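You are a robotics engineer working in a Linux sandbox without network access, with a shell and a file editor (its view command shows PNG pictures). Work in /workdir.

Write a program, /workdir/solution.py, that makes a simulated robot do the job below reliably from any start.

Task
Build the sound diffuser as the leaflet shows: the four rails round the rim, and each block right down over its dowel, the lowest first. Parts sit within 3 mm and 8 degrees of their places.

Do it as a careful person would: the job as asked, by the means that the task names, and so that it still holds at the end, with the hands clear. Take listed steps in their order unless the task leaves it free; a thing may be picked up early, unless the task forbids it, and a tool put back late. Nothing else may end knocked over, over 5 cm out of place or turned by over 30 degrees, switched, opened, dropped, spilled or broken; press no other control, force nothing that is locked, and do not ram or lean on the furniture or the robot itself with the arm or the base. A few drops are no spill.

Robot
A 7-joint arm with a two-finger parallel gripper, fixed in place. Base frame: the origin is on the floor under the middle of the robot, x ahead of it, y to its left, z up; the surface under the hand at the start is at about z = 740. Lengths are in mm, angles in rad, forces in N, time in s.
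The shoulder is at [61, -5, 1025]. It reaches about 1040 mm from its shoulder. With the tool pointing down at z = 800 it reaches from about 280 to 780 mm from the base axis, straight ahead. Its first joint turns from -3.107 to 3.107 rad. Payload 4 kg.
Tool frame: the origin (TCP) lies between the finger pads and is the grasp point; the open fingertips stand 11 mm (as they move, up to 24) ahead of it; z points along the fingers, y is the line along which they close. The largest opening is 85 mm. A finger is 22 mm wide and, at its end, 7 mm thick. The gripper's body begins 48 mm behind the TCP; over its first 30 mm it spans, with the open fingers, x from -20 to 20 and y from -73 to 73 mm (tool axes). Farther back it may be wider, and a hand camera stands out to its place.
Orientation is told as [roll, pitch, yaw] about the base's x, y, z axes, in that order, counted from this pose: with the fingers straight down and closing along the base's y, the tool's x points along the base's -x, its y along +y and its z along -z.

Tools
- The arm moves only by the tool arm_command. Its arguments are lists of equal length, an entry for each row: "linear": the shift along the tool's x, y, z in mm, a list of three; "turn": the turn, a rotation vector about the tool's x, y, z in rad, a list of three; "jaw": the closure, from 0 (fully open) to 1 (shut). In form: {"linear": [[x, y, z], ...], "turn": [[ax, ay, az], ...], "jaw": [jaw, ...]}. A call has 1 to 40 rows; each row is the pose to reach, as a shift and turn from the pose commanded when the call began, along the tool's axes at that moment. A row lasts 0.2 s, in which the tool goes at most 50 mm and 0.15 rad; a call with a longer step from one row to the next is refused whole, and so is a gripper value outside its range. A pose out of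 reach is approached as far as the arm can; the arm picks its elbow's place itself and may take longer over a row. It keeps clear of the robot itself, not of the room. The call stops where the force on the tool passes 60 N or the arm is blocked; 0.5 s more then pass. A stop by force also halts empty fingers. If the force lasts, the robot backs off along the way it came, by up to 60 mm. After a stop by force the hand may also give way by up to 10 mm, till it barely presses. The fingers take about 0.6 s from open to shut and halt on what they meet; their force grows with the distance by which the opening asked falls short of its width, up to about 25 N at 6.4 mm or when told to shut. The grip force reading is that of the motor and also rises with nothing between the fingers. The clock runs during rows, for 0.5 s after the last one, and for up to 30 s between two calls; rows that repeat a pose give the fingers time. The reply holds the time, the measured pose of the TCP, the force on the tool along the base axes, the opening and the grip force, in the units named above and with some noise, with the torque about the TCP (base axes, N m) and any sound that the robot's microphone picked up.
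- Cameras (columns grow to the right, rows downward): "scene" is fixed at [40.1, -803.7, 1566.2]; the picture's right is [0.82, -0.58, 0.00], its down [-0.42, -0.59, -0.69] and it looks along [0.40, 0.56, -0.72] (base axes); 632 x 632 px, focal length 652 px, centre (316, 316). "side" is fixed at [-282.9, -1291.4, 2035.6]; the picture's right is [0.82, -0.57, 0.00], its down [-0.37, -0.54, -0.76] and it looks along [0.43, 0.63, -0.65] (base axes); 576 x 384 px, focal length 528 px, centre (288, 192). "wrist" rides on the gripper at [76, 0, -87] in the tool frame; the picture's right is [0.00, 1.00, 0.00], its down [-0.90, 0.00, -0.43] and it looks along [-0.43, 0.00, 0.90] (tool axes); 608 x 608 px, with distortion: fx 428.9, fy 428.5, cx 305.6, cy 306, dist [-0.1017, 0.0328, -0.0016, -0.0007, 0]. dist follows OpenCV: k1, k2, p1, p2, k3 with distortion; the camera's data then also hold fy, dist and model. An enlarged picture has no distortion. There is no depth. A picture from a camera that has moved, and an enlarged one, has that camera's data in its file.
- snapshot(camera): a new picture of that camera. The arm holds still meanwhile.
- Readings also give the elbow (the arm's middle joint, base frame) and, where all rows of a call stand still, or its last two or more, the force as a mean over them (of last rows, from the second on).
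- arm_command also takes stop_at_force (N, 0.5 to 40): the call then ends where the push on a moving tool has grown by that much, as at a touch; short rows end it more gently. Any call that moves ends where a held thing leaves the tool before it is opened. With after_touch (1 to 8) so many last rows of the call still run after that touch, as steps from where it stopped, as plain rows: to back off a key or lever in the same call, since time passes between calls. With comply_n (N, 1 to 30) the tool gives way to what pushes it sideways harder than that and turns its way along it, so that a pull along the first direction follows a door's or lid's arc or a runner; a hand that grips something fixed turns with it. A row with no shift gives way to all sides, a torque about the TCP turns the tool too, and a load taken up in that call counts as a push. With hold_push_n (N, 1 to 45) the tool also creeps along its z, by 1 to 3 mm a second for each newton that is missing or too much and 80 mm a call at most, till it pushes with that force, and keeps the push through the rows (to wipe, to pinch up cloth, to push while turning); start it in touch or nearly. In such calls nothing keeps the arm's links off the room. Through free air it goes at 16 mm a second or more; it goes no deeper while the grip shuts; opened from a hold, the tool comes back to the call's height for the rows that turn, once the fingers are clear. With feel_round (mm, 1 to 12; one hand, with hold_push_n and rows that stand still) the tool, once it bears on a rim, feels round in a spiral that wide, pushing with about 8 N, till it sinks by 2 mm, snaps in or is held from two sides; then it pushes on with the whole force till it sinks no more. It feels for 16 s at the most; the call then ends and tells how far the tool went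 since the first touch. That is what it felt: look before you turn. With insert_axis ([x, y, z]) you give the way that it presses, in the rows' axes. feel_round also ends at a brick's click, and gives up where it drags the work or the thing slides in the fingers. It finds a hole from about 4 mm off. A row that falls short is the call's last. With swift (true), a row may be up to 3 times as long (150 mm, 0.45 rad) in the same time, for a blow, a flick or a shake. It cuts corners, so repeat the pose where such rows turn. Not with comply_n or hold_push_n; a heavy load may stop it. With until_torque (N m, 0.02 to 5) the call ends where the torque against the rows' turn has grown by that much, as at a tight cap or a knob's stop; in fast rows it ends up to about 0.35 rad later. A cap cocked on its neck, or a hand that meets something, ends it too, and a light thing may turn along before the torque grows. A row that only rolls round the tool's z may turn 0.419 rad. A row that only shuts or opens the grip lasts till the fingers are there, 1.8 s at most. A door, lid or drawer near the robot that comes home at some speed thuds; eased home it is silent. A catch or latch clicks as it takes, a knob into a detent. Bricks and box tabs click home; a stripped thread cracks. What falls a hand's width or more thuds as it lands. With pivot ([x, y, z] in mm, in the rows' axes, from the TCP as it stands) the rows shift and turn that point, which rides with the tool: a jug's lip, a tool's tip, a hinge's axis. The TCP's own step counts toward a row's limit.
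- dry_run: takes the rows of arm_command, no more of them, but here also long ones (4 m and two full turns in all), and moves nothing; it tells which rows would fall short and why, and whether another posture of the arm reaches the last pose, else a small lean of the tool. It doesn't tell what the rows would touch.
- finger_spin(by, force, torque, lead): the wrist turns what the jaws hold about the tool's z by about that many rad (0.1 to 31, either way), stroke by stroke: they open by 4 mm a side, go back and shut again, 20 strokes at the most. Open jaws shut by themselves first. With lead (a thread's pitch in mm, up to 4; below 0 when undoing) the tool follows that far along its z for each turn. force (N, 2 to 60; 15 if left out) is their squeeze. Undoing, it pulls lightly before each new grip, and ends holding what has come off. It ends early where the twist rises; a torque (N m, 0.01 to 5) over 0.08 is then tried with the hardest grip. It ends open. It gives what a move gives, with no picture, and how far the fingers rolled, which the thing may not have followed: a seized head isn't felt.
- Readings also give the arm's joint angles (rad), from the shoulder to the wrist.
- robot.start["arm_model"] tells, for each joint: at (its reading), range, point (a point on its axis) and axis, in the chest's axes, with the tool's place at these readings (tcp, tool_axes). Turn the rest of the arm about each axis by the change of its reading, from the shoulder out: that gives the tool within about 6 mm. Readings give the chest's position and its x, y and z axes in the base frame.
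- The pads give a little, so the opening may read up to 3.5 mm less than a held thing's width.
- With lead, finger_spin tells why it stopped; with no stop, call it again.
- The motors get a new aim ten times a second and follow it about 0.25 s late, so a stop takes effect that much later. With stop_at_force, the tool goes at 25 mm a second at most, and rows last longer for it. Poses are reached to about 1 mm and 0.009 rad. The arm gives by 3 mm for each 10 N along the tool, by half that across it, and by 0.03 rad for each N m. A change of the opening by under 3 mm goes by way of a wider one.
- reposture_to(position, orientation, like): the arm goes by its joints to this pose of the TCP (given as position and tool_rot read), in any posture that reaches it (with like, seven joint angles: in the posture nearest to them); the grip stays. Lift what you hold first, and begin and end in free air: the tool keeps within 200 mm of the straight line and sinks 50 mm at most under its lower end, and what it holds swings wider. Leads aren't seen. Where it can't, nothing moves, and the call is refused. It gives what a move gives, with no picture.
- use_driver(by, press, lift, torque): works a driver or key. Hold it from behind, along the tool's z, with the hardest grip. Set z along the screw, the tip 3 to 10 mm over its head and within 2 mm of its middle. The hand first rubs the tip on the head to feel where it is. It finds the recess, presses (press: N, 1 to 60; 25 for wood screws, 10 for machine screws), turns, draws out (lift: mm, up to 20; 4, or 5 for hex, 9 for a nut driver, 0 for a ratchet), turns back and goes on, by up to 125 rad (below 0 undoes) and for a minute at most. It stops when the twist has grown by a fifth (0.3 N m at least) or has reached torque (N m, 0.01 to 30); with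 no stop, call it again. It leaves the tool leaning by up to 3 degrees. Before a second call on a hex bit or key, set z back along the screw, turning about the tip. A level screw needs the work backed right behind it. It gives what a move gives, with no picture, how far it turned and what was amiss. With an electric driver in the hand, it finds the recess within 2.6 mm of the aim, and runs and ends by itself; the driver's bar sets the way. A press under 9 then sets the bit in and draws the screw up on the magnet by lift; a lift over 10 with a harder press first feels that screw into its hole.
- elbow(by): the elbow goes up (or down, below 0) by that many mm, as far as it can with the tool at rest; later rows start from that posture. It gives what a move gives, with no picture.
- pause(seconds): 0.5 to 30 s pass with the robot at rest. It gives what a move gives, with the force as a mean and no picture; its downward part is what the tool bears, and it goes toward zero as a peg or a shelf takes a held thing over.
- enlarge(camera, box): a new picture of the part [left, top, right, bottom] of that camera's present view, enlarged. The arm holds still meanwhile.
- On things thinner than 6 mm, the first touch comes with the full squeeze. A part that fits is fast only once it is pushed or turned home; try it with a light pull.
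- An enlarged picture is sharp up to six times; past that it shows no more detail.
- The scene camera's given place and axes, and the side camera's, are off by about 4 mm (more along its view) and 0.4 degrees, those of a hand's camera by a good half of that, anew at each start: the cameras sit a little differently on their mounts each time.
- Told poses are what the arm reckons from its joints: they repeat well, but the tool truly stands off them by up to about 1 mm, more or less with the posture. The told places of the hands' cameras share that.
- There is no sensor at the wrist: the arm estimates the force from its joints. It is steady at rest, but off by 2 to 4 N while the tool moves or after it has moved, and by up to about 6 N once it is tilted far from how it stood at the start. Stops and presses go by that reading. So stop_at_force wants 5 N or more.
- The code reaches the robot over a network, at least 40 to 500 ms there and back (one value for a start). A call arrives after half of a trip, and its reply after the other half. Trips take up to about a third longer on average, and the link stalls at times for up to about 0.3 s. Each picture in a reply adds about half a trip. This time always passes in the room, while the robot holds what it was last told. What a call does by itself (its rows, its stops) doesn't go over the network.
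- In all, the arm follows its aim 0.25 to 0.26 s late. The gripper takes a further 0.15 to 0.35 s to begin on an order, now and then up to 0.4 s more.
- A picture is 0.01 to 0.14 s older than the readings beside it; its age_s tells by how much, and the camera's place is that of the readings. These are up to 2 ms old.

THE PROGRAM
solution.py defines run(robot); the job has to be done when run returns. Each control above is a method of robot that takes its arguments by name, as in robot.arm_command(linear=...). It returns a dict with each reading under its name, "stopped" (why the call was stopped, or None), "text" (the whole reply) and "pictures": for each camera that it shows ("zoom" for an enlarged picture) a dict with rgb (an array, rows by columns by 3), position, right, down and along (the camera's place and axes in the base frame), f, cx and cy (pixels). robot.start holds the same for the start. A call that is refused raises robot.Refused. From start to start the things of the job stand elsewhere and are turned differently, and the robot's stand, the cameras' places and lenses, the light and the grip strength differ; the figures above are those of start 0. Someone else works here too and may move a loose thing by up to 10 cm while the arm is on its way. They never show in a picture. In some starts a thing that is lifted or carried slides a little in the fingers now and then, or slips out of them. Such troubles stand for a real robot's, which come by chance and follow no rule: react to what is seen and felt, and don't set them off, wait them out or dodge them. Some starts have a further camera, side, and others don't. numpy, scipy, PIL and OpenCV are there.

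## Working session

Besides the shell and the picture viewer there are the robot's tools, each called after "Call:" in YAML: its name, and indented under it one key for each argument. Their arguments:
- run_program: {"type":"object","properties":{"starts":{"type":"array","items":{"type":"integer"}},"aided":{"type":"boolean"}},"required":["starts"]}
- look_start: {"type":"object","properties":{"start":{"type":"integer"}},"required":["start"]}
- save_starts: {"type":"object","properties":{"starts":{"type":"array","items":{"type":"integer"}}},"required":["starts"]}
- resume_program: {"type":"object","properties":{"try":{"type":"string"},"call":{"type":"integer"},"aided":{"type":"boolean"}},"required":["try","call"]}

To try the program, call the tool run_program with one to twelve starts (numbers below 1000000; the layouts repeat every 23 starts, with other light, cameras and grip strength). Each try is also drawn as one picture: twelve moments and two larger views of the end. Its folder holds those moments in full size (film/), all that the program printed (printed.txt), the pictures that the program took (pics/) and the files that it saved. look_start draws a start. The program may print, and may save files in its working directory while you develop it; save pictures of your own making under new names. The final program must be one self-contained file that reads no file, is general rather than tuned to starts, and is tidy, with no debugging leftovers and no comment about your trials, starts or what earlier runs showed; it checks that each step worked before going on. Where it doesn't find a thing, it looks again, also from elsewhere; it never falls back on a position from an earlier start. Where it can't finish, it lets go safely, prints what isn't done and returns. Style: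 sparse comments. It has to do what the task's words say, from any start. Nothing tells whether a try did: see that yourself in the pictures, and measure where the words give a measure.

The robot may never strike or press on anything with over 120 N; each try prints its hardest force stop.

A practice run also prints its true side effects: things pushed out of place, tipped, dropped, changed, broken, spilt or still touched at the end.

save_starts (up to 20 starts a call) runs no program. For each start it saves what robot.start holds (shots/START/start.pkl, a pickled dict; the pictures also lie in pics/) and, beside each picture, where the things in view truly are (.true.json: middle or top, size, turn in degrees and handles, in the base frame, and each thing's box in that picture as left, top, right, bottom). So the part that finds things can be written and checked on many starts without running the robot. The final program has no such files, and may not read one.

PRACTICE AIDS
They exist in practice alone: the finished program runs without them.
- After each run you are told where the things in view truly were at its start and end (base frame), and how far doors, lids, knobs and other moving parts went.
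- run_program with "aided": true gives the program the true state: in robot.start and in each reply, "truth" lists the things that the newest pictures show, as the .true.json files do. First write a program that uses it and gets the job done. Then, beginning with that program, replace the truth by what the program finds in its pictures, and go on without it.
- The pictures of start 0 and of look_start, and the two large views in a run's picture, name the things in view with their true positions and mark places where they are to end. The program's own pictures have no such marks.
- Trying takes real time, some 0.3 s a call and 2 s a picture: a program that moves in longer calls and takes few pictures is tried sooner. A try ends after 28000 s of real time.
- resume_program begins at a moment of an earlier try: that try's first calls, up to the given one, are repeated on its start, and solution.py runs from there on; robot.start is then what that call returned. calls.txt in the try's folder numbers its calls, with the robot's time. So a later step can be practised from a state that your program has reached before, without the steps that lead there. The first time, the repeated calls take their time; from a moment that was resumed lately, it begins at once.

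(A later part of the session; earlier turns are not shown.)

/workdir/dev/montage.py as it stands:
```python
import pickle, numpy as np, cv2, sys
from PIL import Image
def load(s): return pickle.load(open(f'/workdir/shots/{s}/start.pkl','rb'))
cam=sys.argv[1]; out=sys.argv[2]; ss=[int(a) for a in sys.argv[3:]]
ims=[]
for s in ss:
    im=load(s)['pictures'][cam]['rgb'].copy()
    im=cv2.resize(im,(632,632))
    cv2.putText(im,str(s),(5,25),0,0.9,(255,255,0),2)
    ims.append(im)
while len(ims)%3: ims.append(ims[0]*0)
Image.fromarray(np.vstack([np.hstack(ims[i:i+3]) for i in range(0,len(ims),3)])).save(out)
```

View /workdir/view/m1.png

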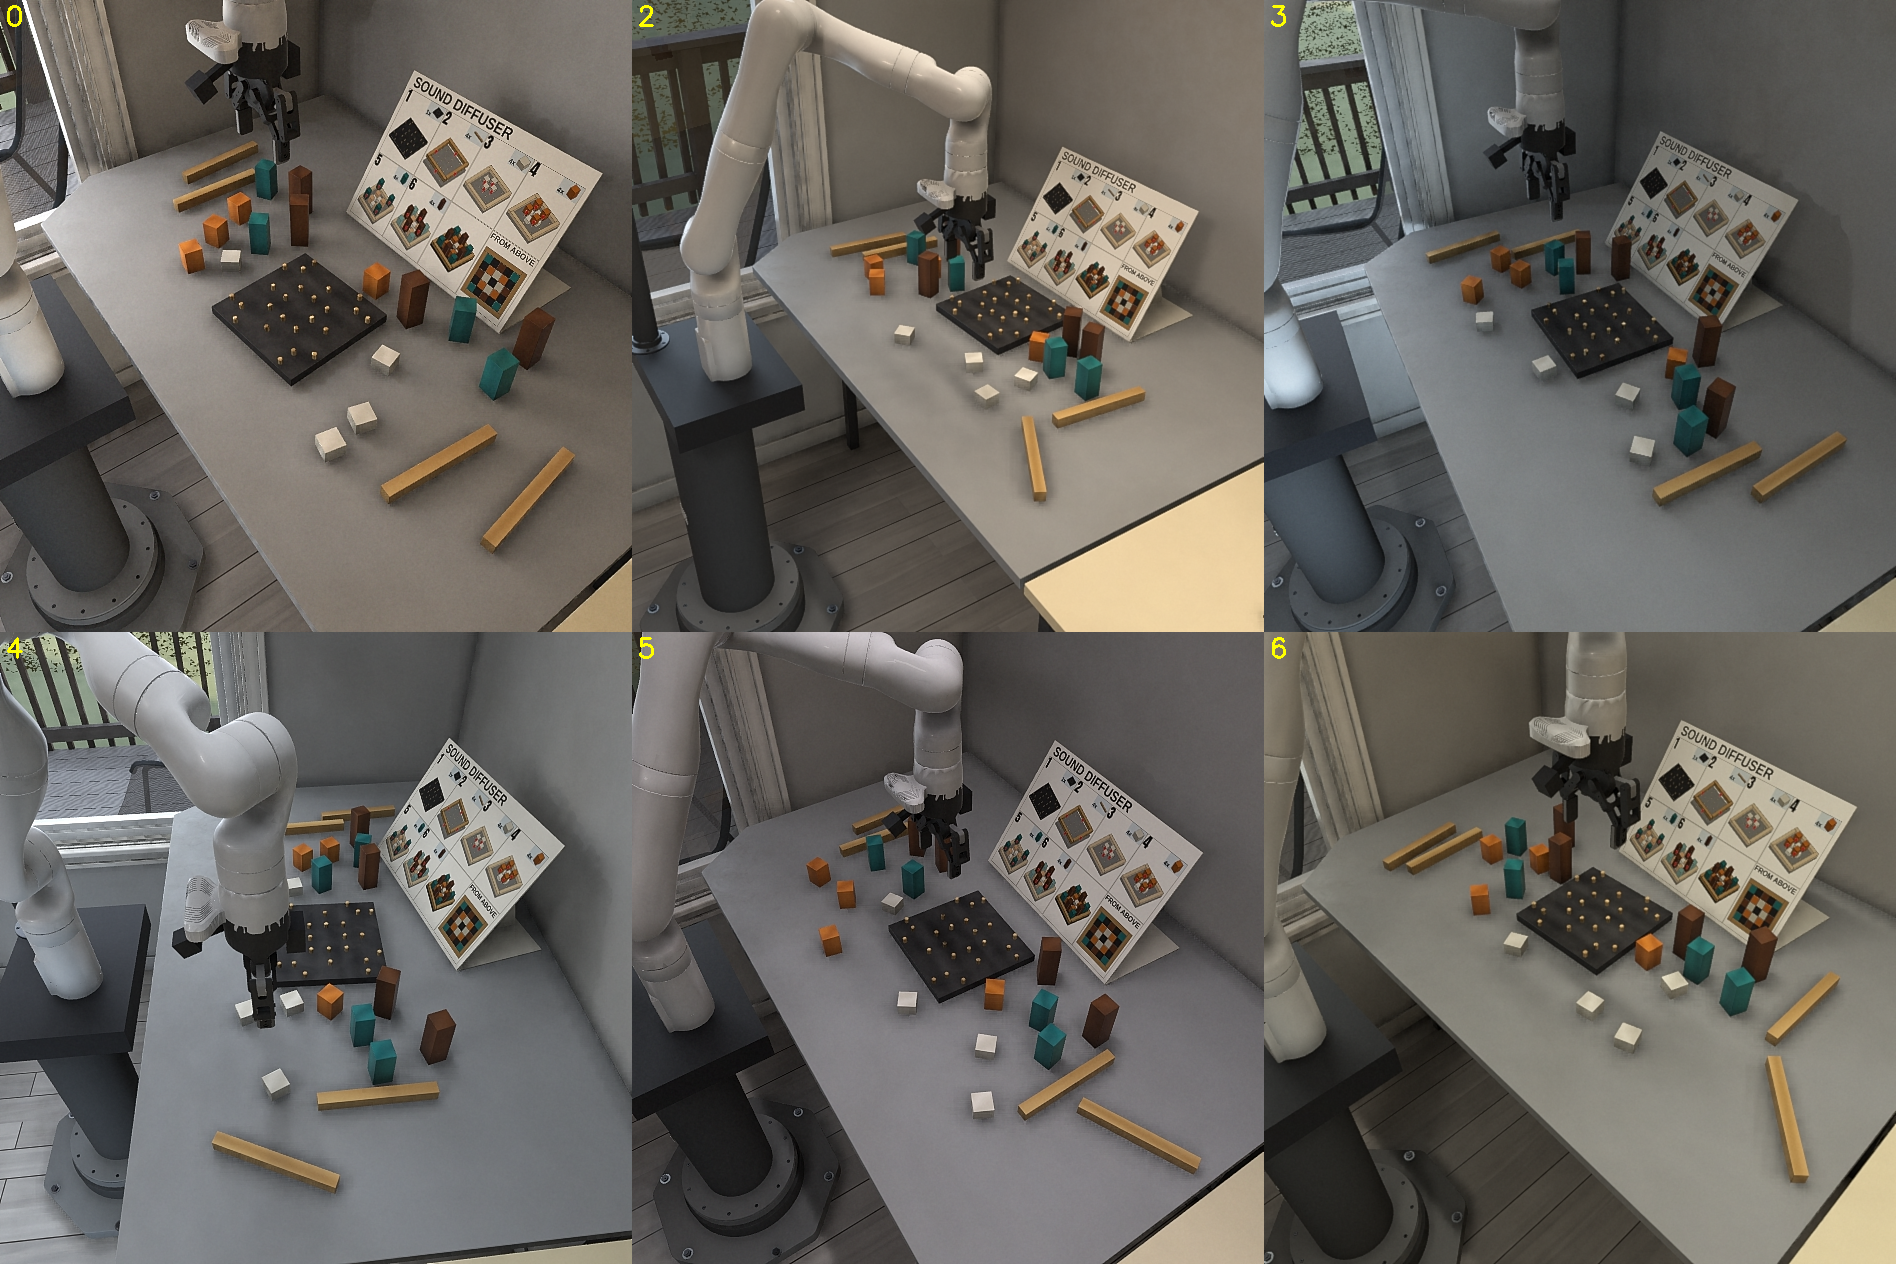

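View /workdir/view/m2.png

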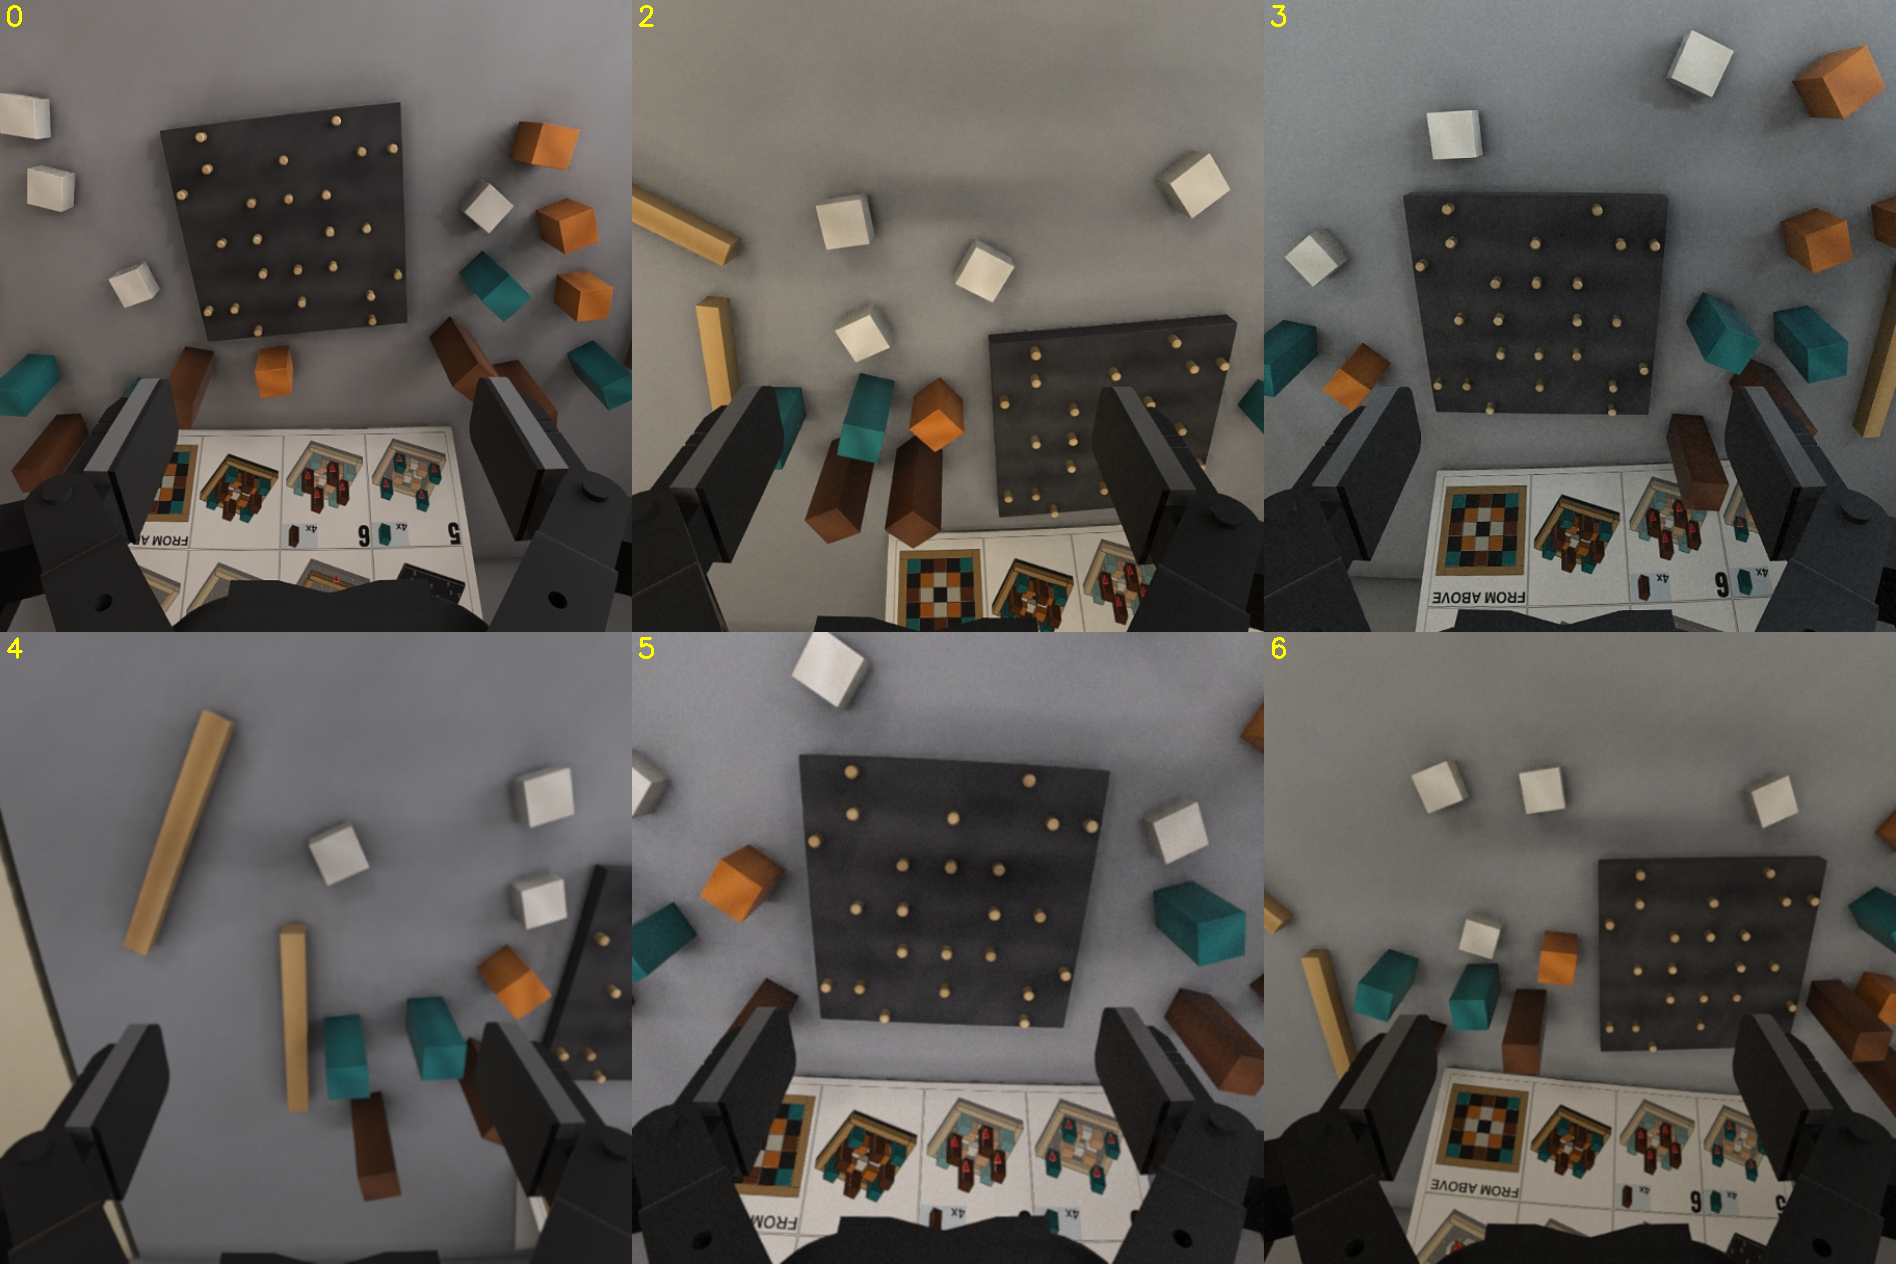

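```bash
cd /workdir; python3 dev/montage.py scene view/m1.png 7 8 9 10 11 12 13 14 15; python3 dev/montage.py scene view/m2.png 16 17 18 19 20 21 22 38 32
```

```text
(no output)
```

View /workdir/view/m1.png

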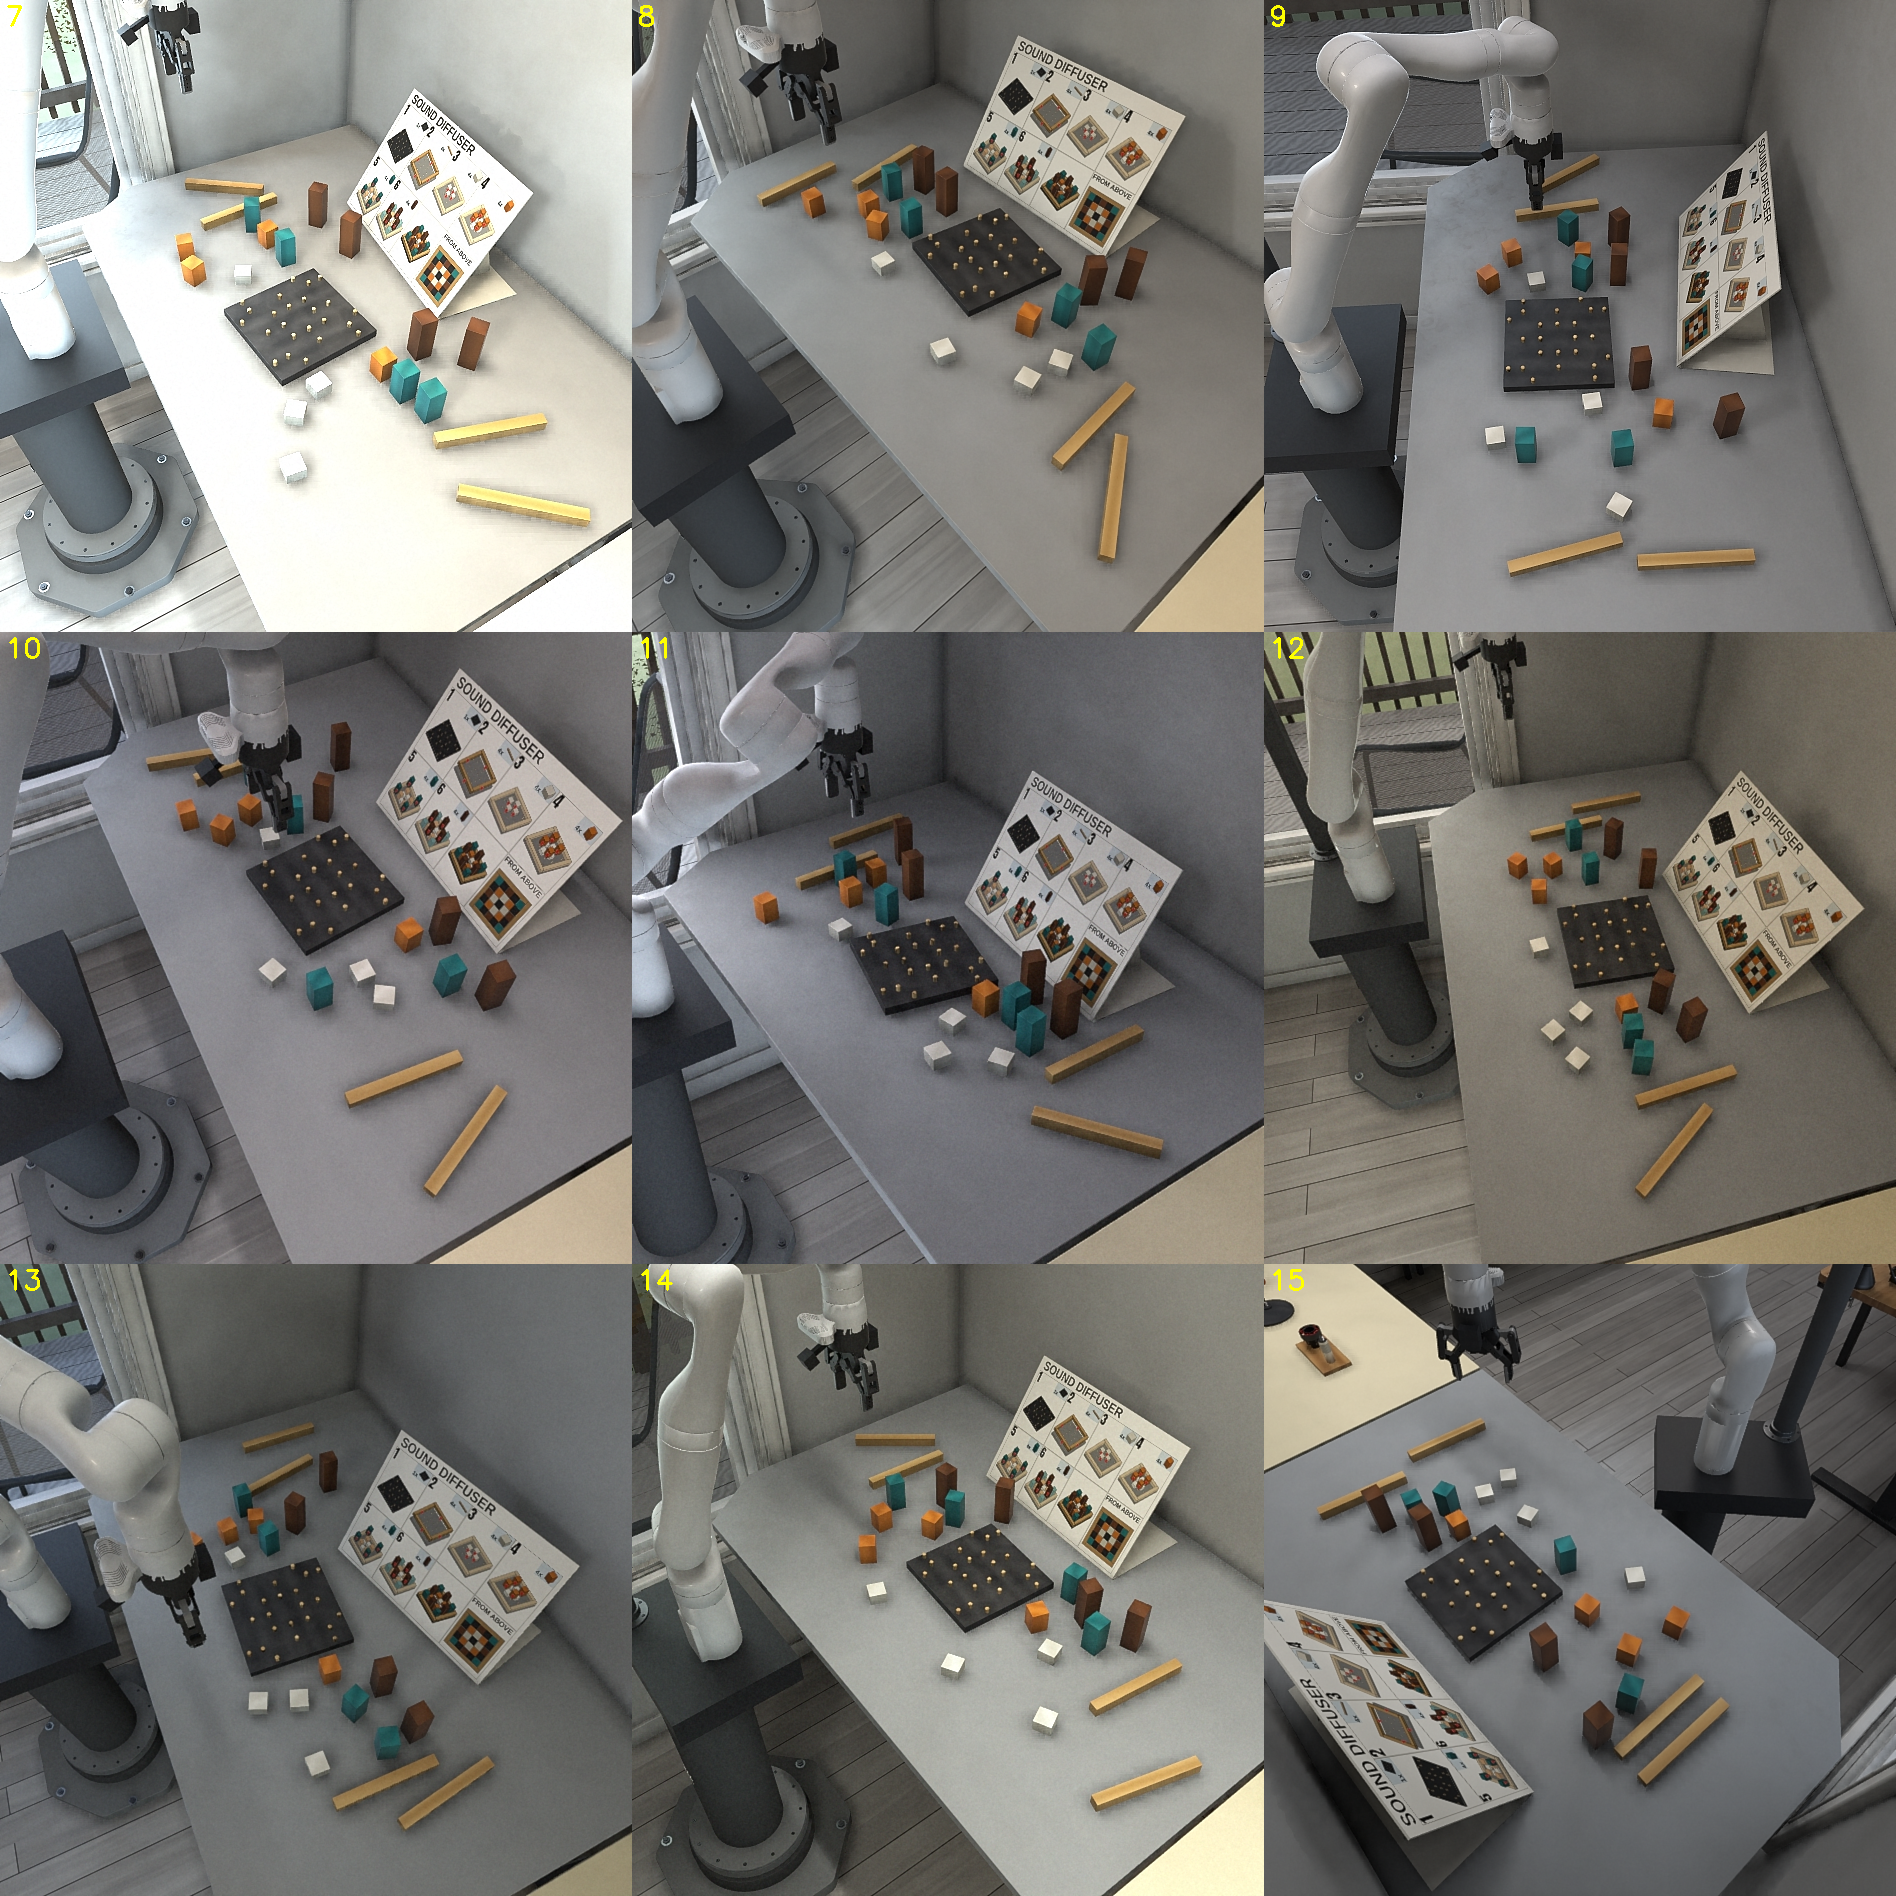

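View /workdir/view/m2.png

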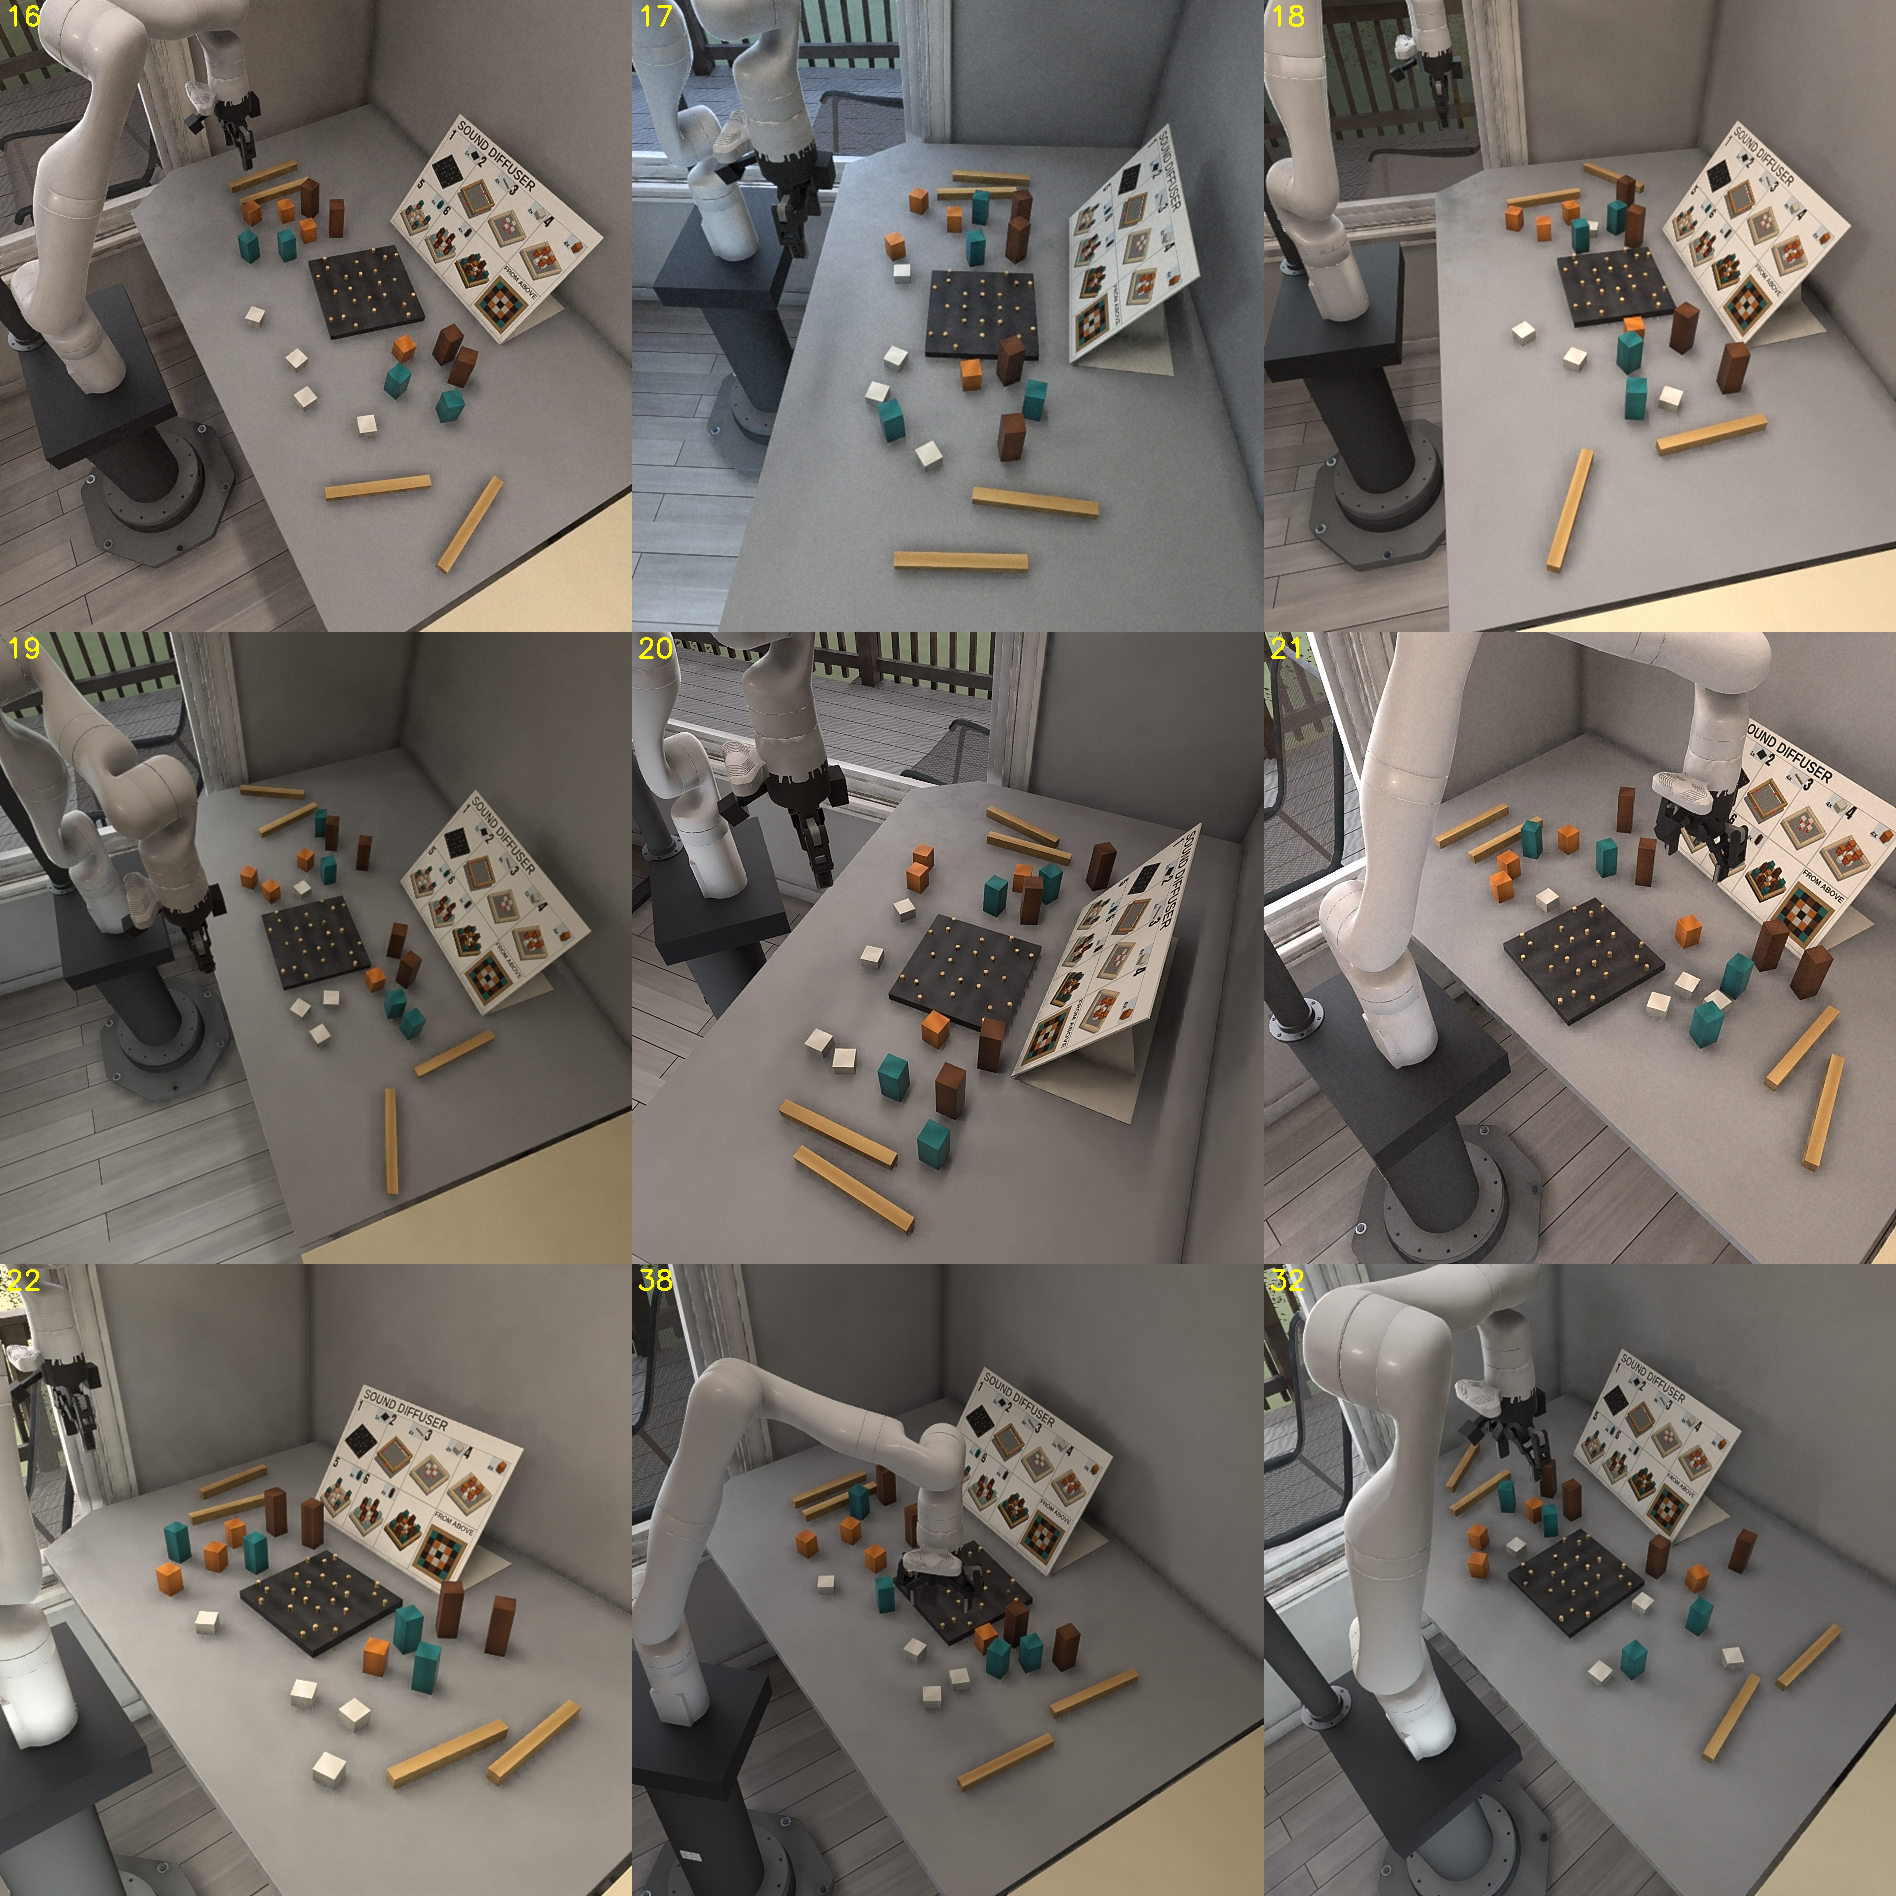

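```bash
cd /workdir; cat > solution.py <<'E'
import numpy as np, pickle
def run(robot):
    print(dir(robot))
    print(robot.start.keys())
    print(robot.start.get('truth'))
    for box in ([380,80,500,200],[460,130,600,270],[345,150,465,270],[420,210,545,335]):
        r=robot.enlarge(camera='scene',box=box)
        print({k:v for k,v in r.items() if k not in('pictures','truth')})
        print({c:{k:(v if k!='rgb' else v.shape) for k,v in p.items()} for c,p in r['pictures'].items()})
    r=robot.enlarge(camera='wrist',box=[140,80,410,350])
    print({c:{k:(v if k!='rgb' else v.shape) for k,v in p.items()} for c,p in r['pictures'].items()})
    print(r.get('truth'))
    r=robot.arm_command(linear=[[0,0,20]],turn=[[0,0,0]],jaw=[0])
    print({k:v for k,v in r.items() if k not in('pictures','truth')}, list(r['pictures']))
    r=robot.snapshot(camera='wrist')
    print({k:v for k,v in r.items() if k not in('pictures','truth')}, list(r['pictures']))
    r=robot.dry_run(linear=[[-400,0,250]],turn=[[0,0,0]],jaw=[0])
    print(r)
E
```

```text
(no output)
```

Call:
run_program:
  starts: [0]
  aided: true

```text
start 0: the program ran to its end; ended at 2 s after 8 calls; force stops 0; side effects: none; picture: runs/004_start0/film.png
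truly, at the start (base frame, mm): dowel board middle [477.0, -146.0, 755.0], turned 96.0 degrees; frame rail middle [535.0, -617.0, 751.0], turned 9.0 degrees; frame rail middle [473.0, -506.0, 751.0], turned -4.0 degrees; frame rail middle [543.0, 257.0, 751.0], turned 1.0 degrees; frame rail middle [604.0, 344.0, 751.0], turned 6.0 degrees; white block middle [531.0, -315.0, 752.0], turned -71.0 degrees; white block middle [430.0, -382.0, 752.0], turned -106.0 degrees; white block middle [451.0, 40.0, 752.0], turned 52.0 degrees; white block middle [364.0, -392.0, 752.0], turned -101.0 degrees; orange block middle [392.0, 81.0, 765.0], turned -98.0 degrees; orange block middle [629.0, -171.0, 765.0], turned -83.0 degrees; orange block middle [540.0, 155.0, 765.0], turned -83.0 degrees; orange block middle [465.0, 120.0, 765.0], turned -157.0 degrees; teal block middle [677.0, -337.0, 777.0], turned -46.0 degrees; teal block middle [522.0, 50.0, 777.0], turned 138.0 degrees; teal block middle [640.0, -454.0, 777.0], turned -93.0 degrees
truly, at the end (base frame, mm): dowel board middle [477.0, -146.0, 755.0], turned 96.0 degrees; frame rail middle [535.0, -617.0, 751.0], turned 9.0 degrees; frame rail middle [473.0, -506.0, 751.0], turned -4.0 degrees; frame rail middle [543.0, 257.0, 751.0], turned 1.0 degrees; frame rail middle [604.0, 344.0, 751.0], turned 6.0 degrees; white block middle [531.0, -315.0, 752.0], turned -71.0 degrees; white block middle [430.0, -382.0, 752.0], turned -106.0 degrees; white block middle [451.0, 40.0, 752.0], turned 52.0 degrees; white block middle [364.0, -392.0, 752.0], turned -101.0 degrees; orange block middle [392.0, 81.0, 765.0], turned -98.0 degrees; orange block middle [629.0, -171.0, 765.0], turned -83.0 degrees; orange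 block middle [540.0, 155.0, 765.0], turned -83.0 degrees; orange block middle [465.0, 120.0, 765.0], turned -157.0 degrees; teal block middle [677.0, -337.0, 777.0], turned -46.0 degrees; teal block middle [522.0, 50.0, 777.0], turned 138.0 degrees; teal block middle [640.0, -454.0, 777.0], turned -93.0 degrees
ow 1 (row 1: joint 4 at its end (1 is at the shoulder); short by 82.0 mm and 0.0 rad; no clear posture reaches the last pose from here; it does with the tool turned by [0.0, -0.524, 0.0] rad about the base axes)', 'truth': [{'name': 'dowel board', 'centre': [477.0, -146.0, 755.0], 'size': [216.0, 216.0, 31.0], 'yaw': 96.0, 'tilt': 0, 'foot_top_z': [740.0, 771.0]}, {'name': 'frame rail', 'centre': [535.0, -617.0, 751.0], 'size': [194.0, 20.0, 22.0], 'yaw': 9.0, 'tilt': 0, 'foot_top_z': [740.0, 762.0]}, {'name': 'frame rail', 'centre': [473.0, -506.0, 751.0], 'size': [194.0, 20.0, 22.0], 'yaw': -4.0, 'tilt': 0, 'foot_top_z': [740.0, 762.0]}, {'name': 'frame rail', 'centre': [543.0, 257.0, 751.0], 'size': [194.0, 20.0, 22.0], 'yaw': 1.0, 'tilt': 0, 'foot_top_z': [740.0, 762.0]}, {'name': 'frame rail', 'centre': [604.0, 344.0, 751.0], 'size': [194.0, 20.0, 22.0], 'yaw': 6.0, 'tilt': 0, 'foot_top_z': [740.0, 762.0]}, {'name': 'white block', 'centre': [531.0, -315.0, 752.0], 'size': [34.0, 34.0, 25.0], 'yaw': -71.0, 'tilt': 0, 'foot_top_z': [740.0, 765.0]}, {'name': 'white block', 'centre': [430.0, -382.0, 752.0], 'size': [34.0, 34.0, 25.0], 'yaw': -106.0, 'tilt': 0, 'foot_top_z': [740.0, 765.0]}, {'name': 'white block', 'centre': [451.0, 40.0, 752.0], 'size': [34.0, 34.0, 25.0], 'yaw': 52.0, 'tilt': 0, 'foot_top_z': [740.0, 765.0]}, {'name': 'white block', 'centre': [364.0, -392.0, 752.0], 'size': [34.0, 34.0, 25.0], 'yaw': -101.0, 'tilt': 0, 'foot_top_z': [740.0, 765.0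]}, {'name': 'orange block', 'centre': [392.0, 81.0, 765.0], 'size': [34.0, 34.0, 50.0], 'yaw': -98.0, 'tilt': 0, 'foot_top_z': [740.0, 790.0]}, {'name': 'orange block', 'centre': [629.0, -171.0, 765.0], 'size': [34.0, 34.0, 50.0], 'yaw': -83.0, 'tilt': 0, 'foot_top_z': [740.0, 790.0]}, {'name': 'orange block', 'centre': [540.0, 155.0, 765.0], 'size': [34.0, 34.0, 50.0], 'yaw': -83.0, 'tilt': 0, 'foot_top_z': [740.0, 790.0]}, {'name': 'orange block', 'centre': [465.0, 120.0, 765.0], 'size': [34.0, 34.0, 50.0], 'yaw': -157.0, 'tilt': 0, 'foot_top_z': [740.0, 790.0]}, {'name': 'teal block', 'centre': [677.0, -337.0, 777.0], 'size': [34.0, 34.0, 75.0], 'yaw': -46.0, 'tilt': 0, 'foot_top_z': [740.0, 815.0]}, {'name': 'teal block', 'centre': [522.0, 50.0, 777.0], 'size': [34.0, 34.0, 75.0], 'yaw': 138.0, 'tilt': 0, 'foot_top_z': [740.0, 815.0]}, {'name': 'teal block', 'centre': [640.0, -454.0, 777.0], 'size': [34.0, 34.0, 75.0], 'yaw': -93.0, 'tilt': 0, 'foot_top_z': [740.0, 815.0]}], 'pictures': {}}
```

```bash
cd /workdir; ls -R runs/004_start0; cat runs/004_start0/calls.txt; cut -c1-900 runs/004_start0/printed.txt | grep -v "^\[{'name" | head -40; python3 - <<'E'
from PIL import Image
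import glob, numpy as np
fs=sorted(glob.glob('/workdir/runs/004_start0/pics/*zoom*.png'))
ims=[Image.open(f).convert('RGB') for f in fs]
print([i.size for i in ims])
W=Image.new('RGB',(1400,1400))
for k,i in enumerate(ims[:4]):
    i=i.copy(); i.thumbnail((700,700)); W.paste(i,((k%2)*700,(k//2)*700))
W.save('/workdir/view/m1.png')
E
```

```text
runs/004_start0:
calls.txt
film
film.png
pics
printed.txt
solution.py

runs/004_start0/film:
00_0s.png
01_0s.png
02_0s.png
03_0s.png
04_0s.png
05_0s.png
06_2s.png
07_2s.png
08_2s.png
09_2s.png
10_2s.png
11_2s.png

runs/004_start0/pics:
000_scene.json
000_scene.png
000_side.json
000_side.png
000_wrist.json
000_wrist.png
001_zoom.json
001_zoom.png
002_zoom.json
002_zoom.png
003_zoom.json
003_zoom.png
004_zoom.json
004_zoom.png
005_zoom.json
005_zoom.png
007_wrist.json
007_wrist.png
1 0.1 s enlarge
2 0.3 s enlarge
3 0.5 s enlarge
4 0.7 s enlarge
5 0.8 s enlarge
6 1.8 s arm_command
7 1.9 s snapshot
8 2.0 s dry_run
['Refused', '__class__', '__delattr__', '__dict__', '__dir__', '__doc__', '__eq__', '__firstlineno__', '__format__', '__ge__', '__getattr__', '__getattribute__', '__getstate__', '__gt__', '__hash__', '__init__', '__init_subclass__', '__le__', '__lt__', '__module__', '__ne__', '__new__', '__reduce__', '__reduce_ex__', '__repr__', '__setattr__', '__sizeof__', '__static_attributes__', '__str__', '__subclasshook__', '__weakref__', '_answer', '_n', 'start']
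dict_keys(['stopped', 'text', 't', 'position', 'tool_rot', 'ft_force', 'torque', 'gripper_width', 'finger_force', 'joint angles', 'elbow', 'chest position', 'chest axes', 'truth', 'pictures', 'arm_model'])
{'stopped': None, 'text': '5.27 times; it has an f, cx and cy of its own', '5.27 times; it has an f, cx and cy of its own': ''}
{'zoom': {'position': array([  40.1, -803.7, 1566.2]), 'right': array([ 0.8159, -0.5782,  0.    ]), 'down': array([-0.4176, -0.5892, -0.6917]), 'along': array([ 0.3999,  0.5643, -0.7222]), 'f': 3435.6, 'cx': -337.1, 'cy': 1242.9, 'age_s': 0.03, 'rgb': (632, 632, 3)}}
{'stopped': None, 'text': '4.51 times; it has an f, cx and cy of its own', '4.51 times; it has an f, cx and cy of its own': ''}
{'zoom': {'position': array([  40.1, -803.7, 1566.2]), 'right': array([ 0.8159, -0.5782,  0.    ]), 'down': array([-0.4176, -0.5892, -0.6917]), 'along': array([ 0.3999,  0.5643, -0.7222]), 'f': 2944.8, 'cx': -650.1, 'cy': 839.7, 'age_s': 0.052, 'rgb': (632, 632, 3)}}
{'stopped': None, 'text': '5.27 times; it has an f, cx and cy of its own', '5.27 times; it has an f, cx and cy of its own': ''}
{'zoom': {'position': array([  40.1, -803.7, 1566.2]), 'right': array([ 0.8159, -0.5782,  0.    ]), 'down': array([-0.4176, -0.5892, -0.6917]), 'along': array([ 0.3999,  0.5643, -0.7222]), 'f': 3435.6, 'cx': -152.7, 'cy': 874.3, 'age_s': 0.021, 'rgb': (632, 632, 3)}}
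{'stopped': None, 'text': '5.06 times; it has an f, cx and cy of its own', '5.06 times; it has an f, cx and cy of its own': ''}
{'zoom': {'position': array([  40.1, -803.7, 1566.2]), 'right': array([ 0.8159, -0.5782,  0.    ]), 'down': array([-0.4176, -0.5892, -0.6917]), 'along': array([ 0.3999,  0.5643, -0.7222]), 'f': 3298.2, 'cx': -525.8, 'cy': 535.9, 'age_s': 0.044, 'rgb': (632, 632, 3)}}
{'zoom': {'position': array([ 365.2, -120.7, 1178.9]), 'right': array([-2.e-04,  1.e+00, -2.e-04]), 'down': array([9.019e-01, 3.000e-04, 4.320e-01]), 'along': array([ 4.320e-01, -2.000e-04, -9.019e-01]), 'f': 932.2, 'cx': 373.6, 'cy': 510.2, 'age_s': 0.056, 'rgb': (608, 608, 3)}}
{'stopped': None, 'text': "t: 1.8\nposition: [441.1, -121.1, 1072.4]\ntool_rot: [0.0, 0.0, 0.0]\nft_force: [0.4, -0.4, 2.2]\ntorque: [0.13, 0.02, 0.04]\ngripper_width: 85.1\nfinger_force: 0.0\njoint angles: [0.194, 0.236, 0.653, 1.545, -0.143, 1.41, -2.674]\nelbow: [160.9, 13.0, 1433.1]\njoints allow a turn about the tool's z of: [1.222, -5.934]\nchest position: [-0.1, -0.1, 1024.8]\nchest axes: [[1.0, 0.0, 0.0], [0.0, 1.0, 0.0], [0.0, 0.0, 1.0]]", 't': 1.8, 'position': [441.1, -121.1, 1072.4], 'tool_rot': [0.0, 0.0, 0.0], 'ft_force': [0.4, -0.4, 2.2], 'torque': [0.13, 0.02, 0.04], 'gripper_width': 85.1, 'finger_force': 0.0, 'joint angles': [0.194, 0.236, 0.653, 1.545, -0.143, 1.41, -2.674], 'elbow': [160.9, 13.0, 1433.1], "joints allow a turn about the tool's z of": [1.222, -5.934], 'chest position': [-0.1, -0.1, 1024.8], 'chest axes': [[1.0, 0.0, 0.0], [0.0, 1.0, 0.0], [0.0, 0.0, 1.0]]
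{'stopped': None, 'text': 'taken', 'taken': ''} ['wrist']
{'stopped': None, 'text': 'would fall short: row 1 (row 1: joint 4 at its end (1 is at the shoulder); short by 82.0 mm and 0.0 rad; no clear posture reaches the last pose from here; it does with the tool turned by [0.0, -0.524, 0.0] rad about the base axes)', 'would fall short': 'row 1 (row 1: joint 4 at its end (1 is at the shoulder); short by 82.0 mm and 0.0 rad; no clear posture reaches the last pose from here; it does with the tool turned by [0.0, -0.524, 0.0] rad about the base axes)', 'truth': [{'name': 'dowel board', 'centre': [477.0, -146.0, 755.0], 'size': [216.0, 216.0, 31.0], 'yaw': 96.0, 'tilt': 0, 'foot_top_z': [740.0, 771.0]}, {'name': 'frame rail', 'centre': [535.0, -617.0, 751.0], 'size': [194.0, 20.0, 22.0], 'yaw': 9.0, 'tilt': 0, 'foot_top_z': [740.0, 762.0]}, {'name': 'frame rail', 'centre': [473.0, -506.0, 751.0], 'size': [194.0, 20.0, 22.0], 'yaw': -4.0, 'tilt': 0, '
[(632, 632), (632, 632), (632, 632), (632, 632), (608, 608)]
```

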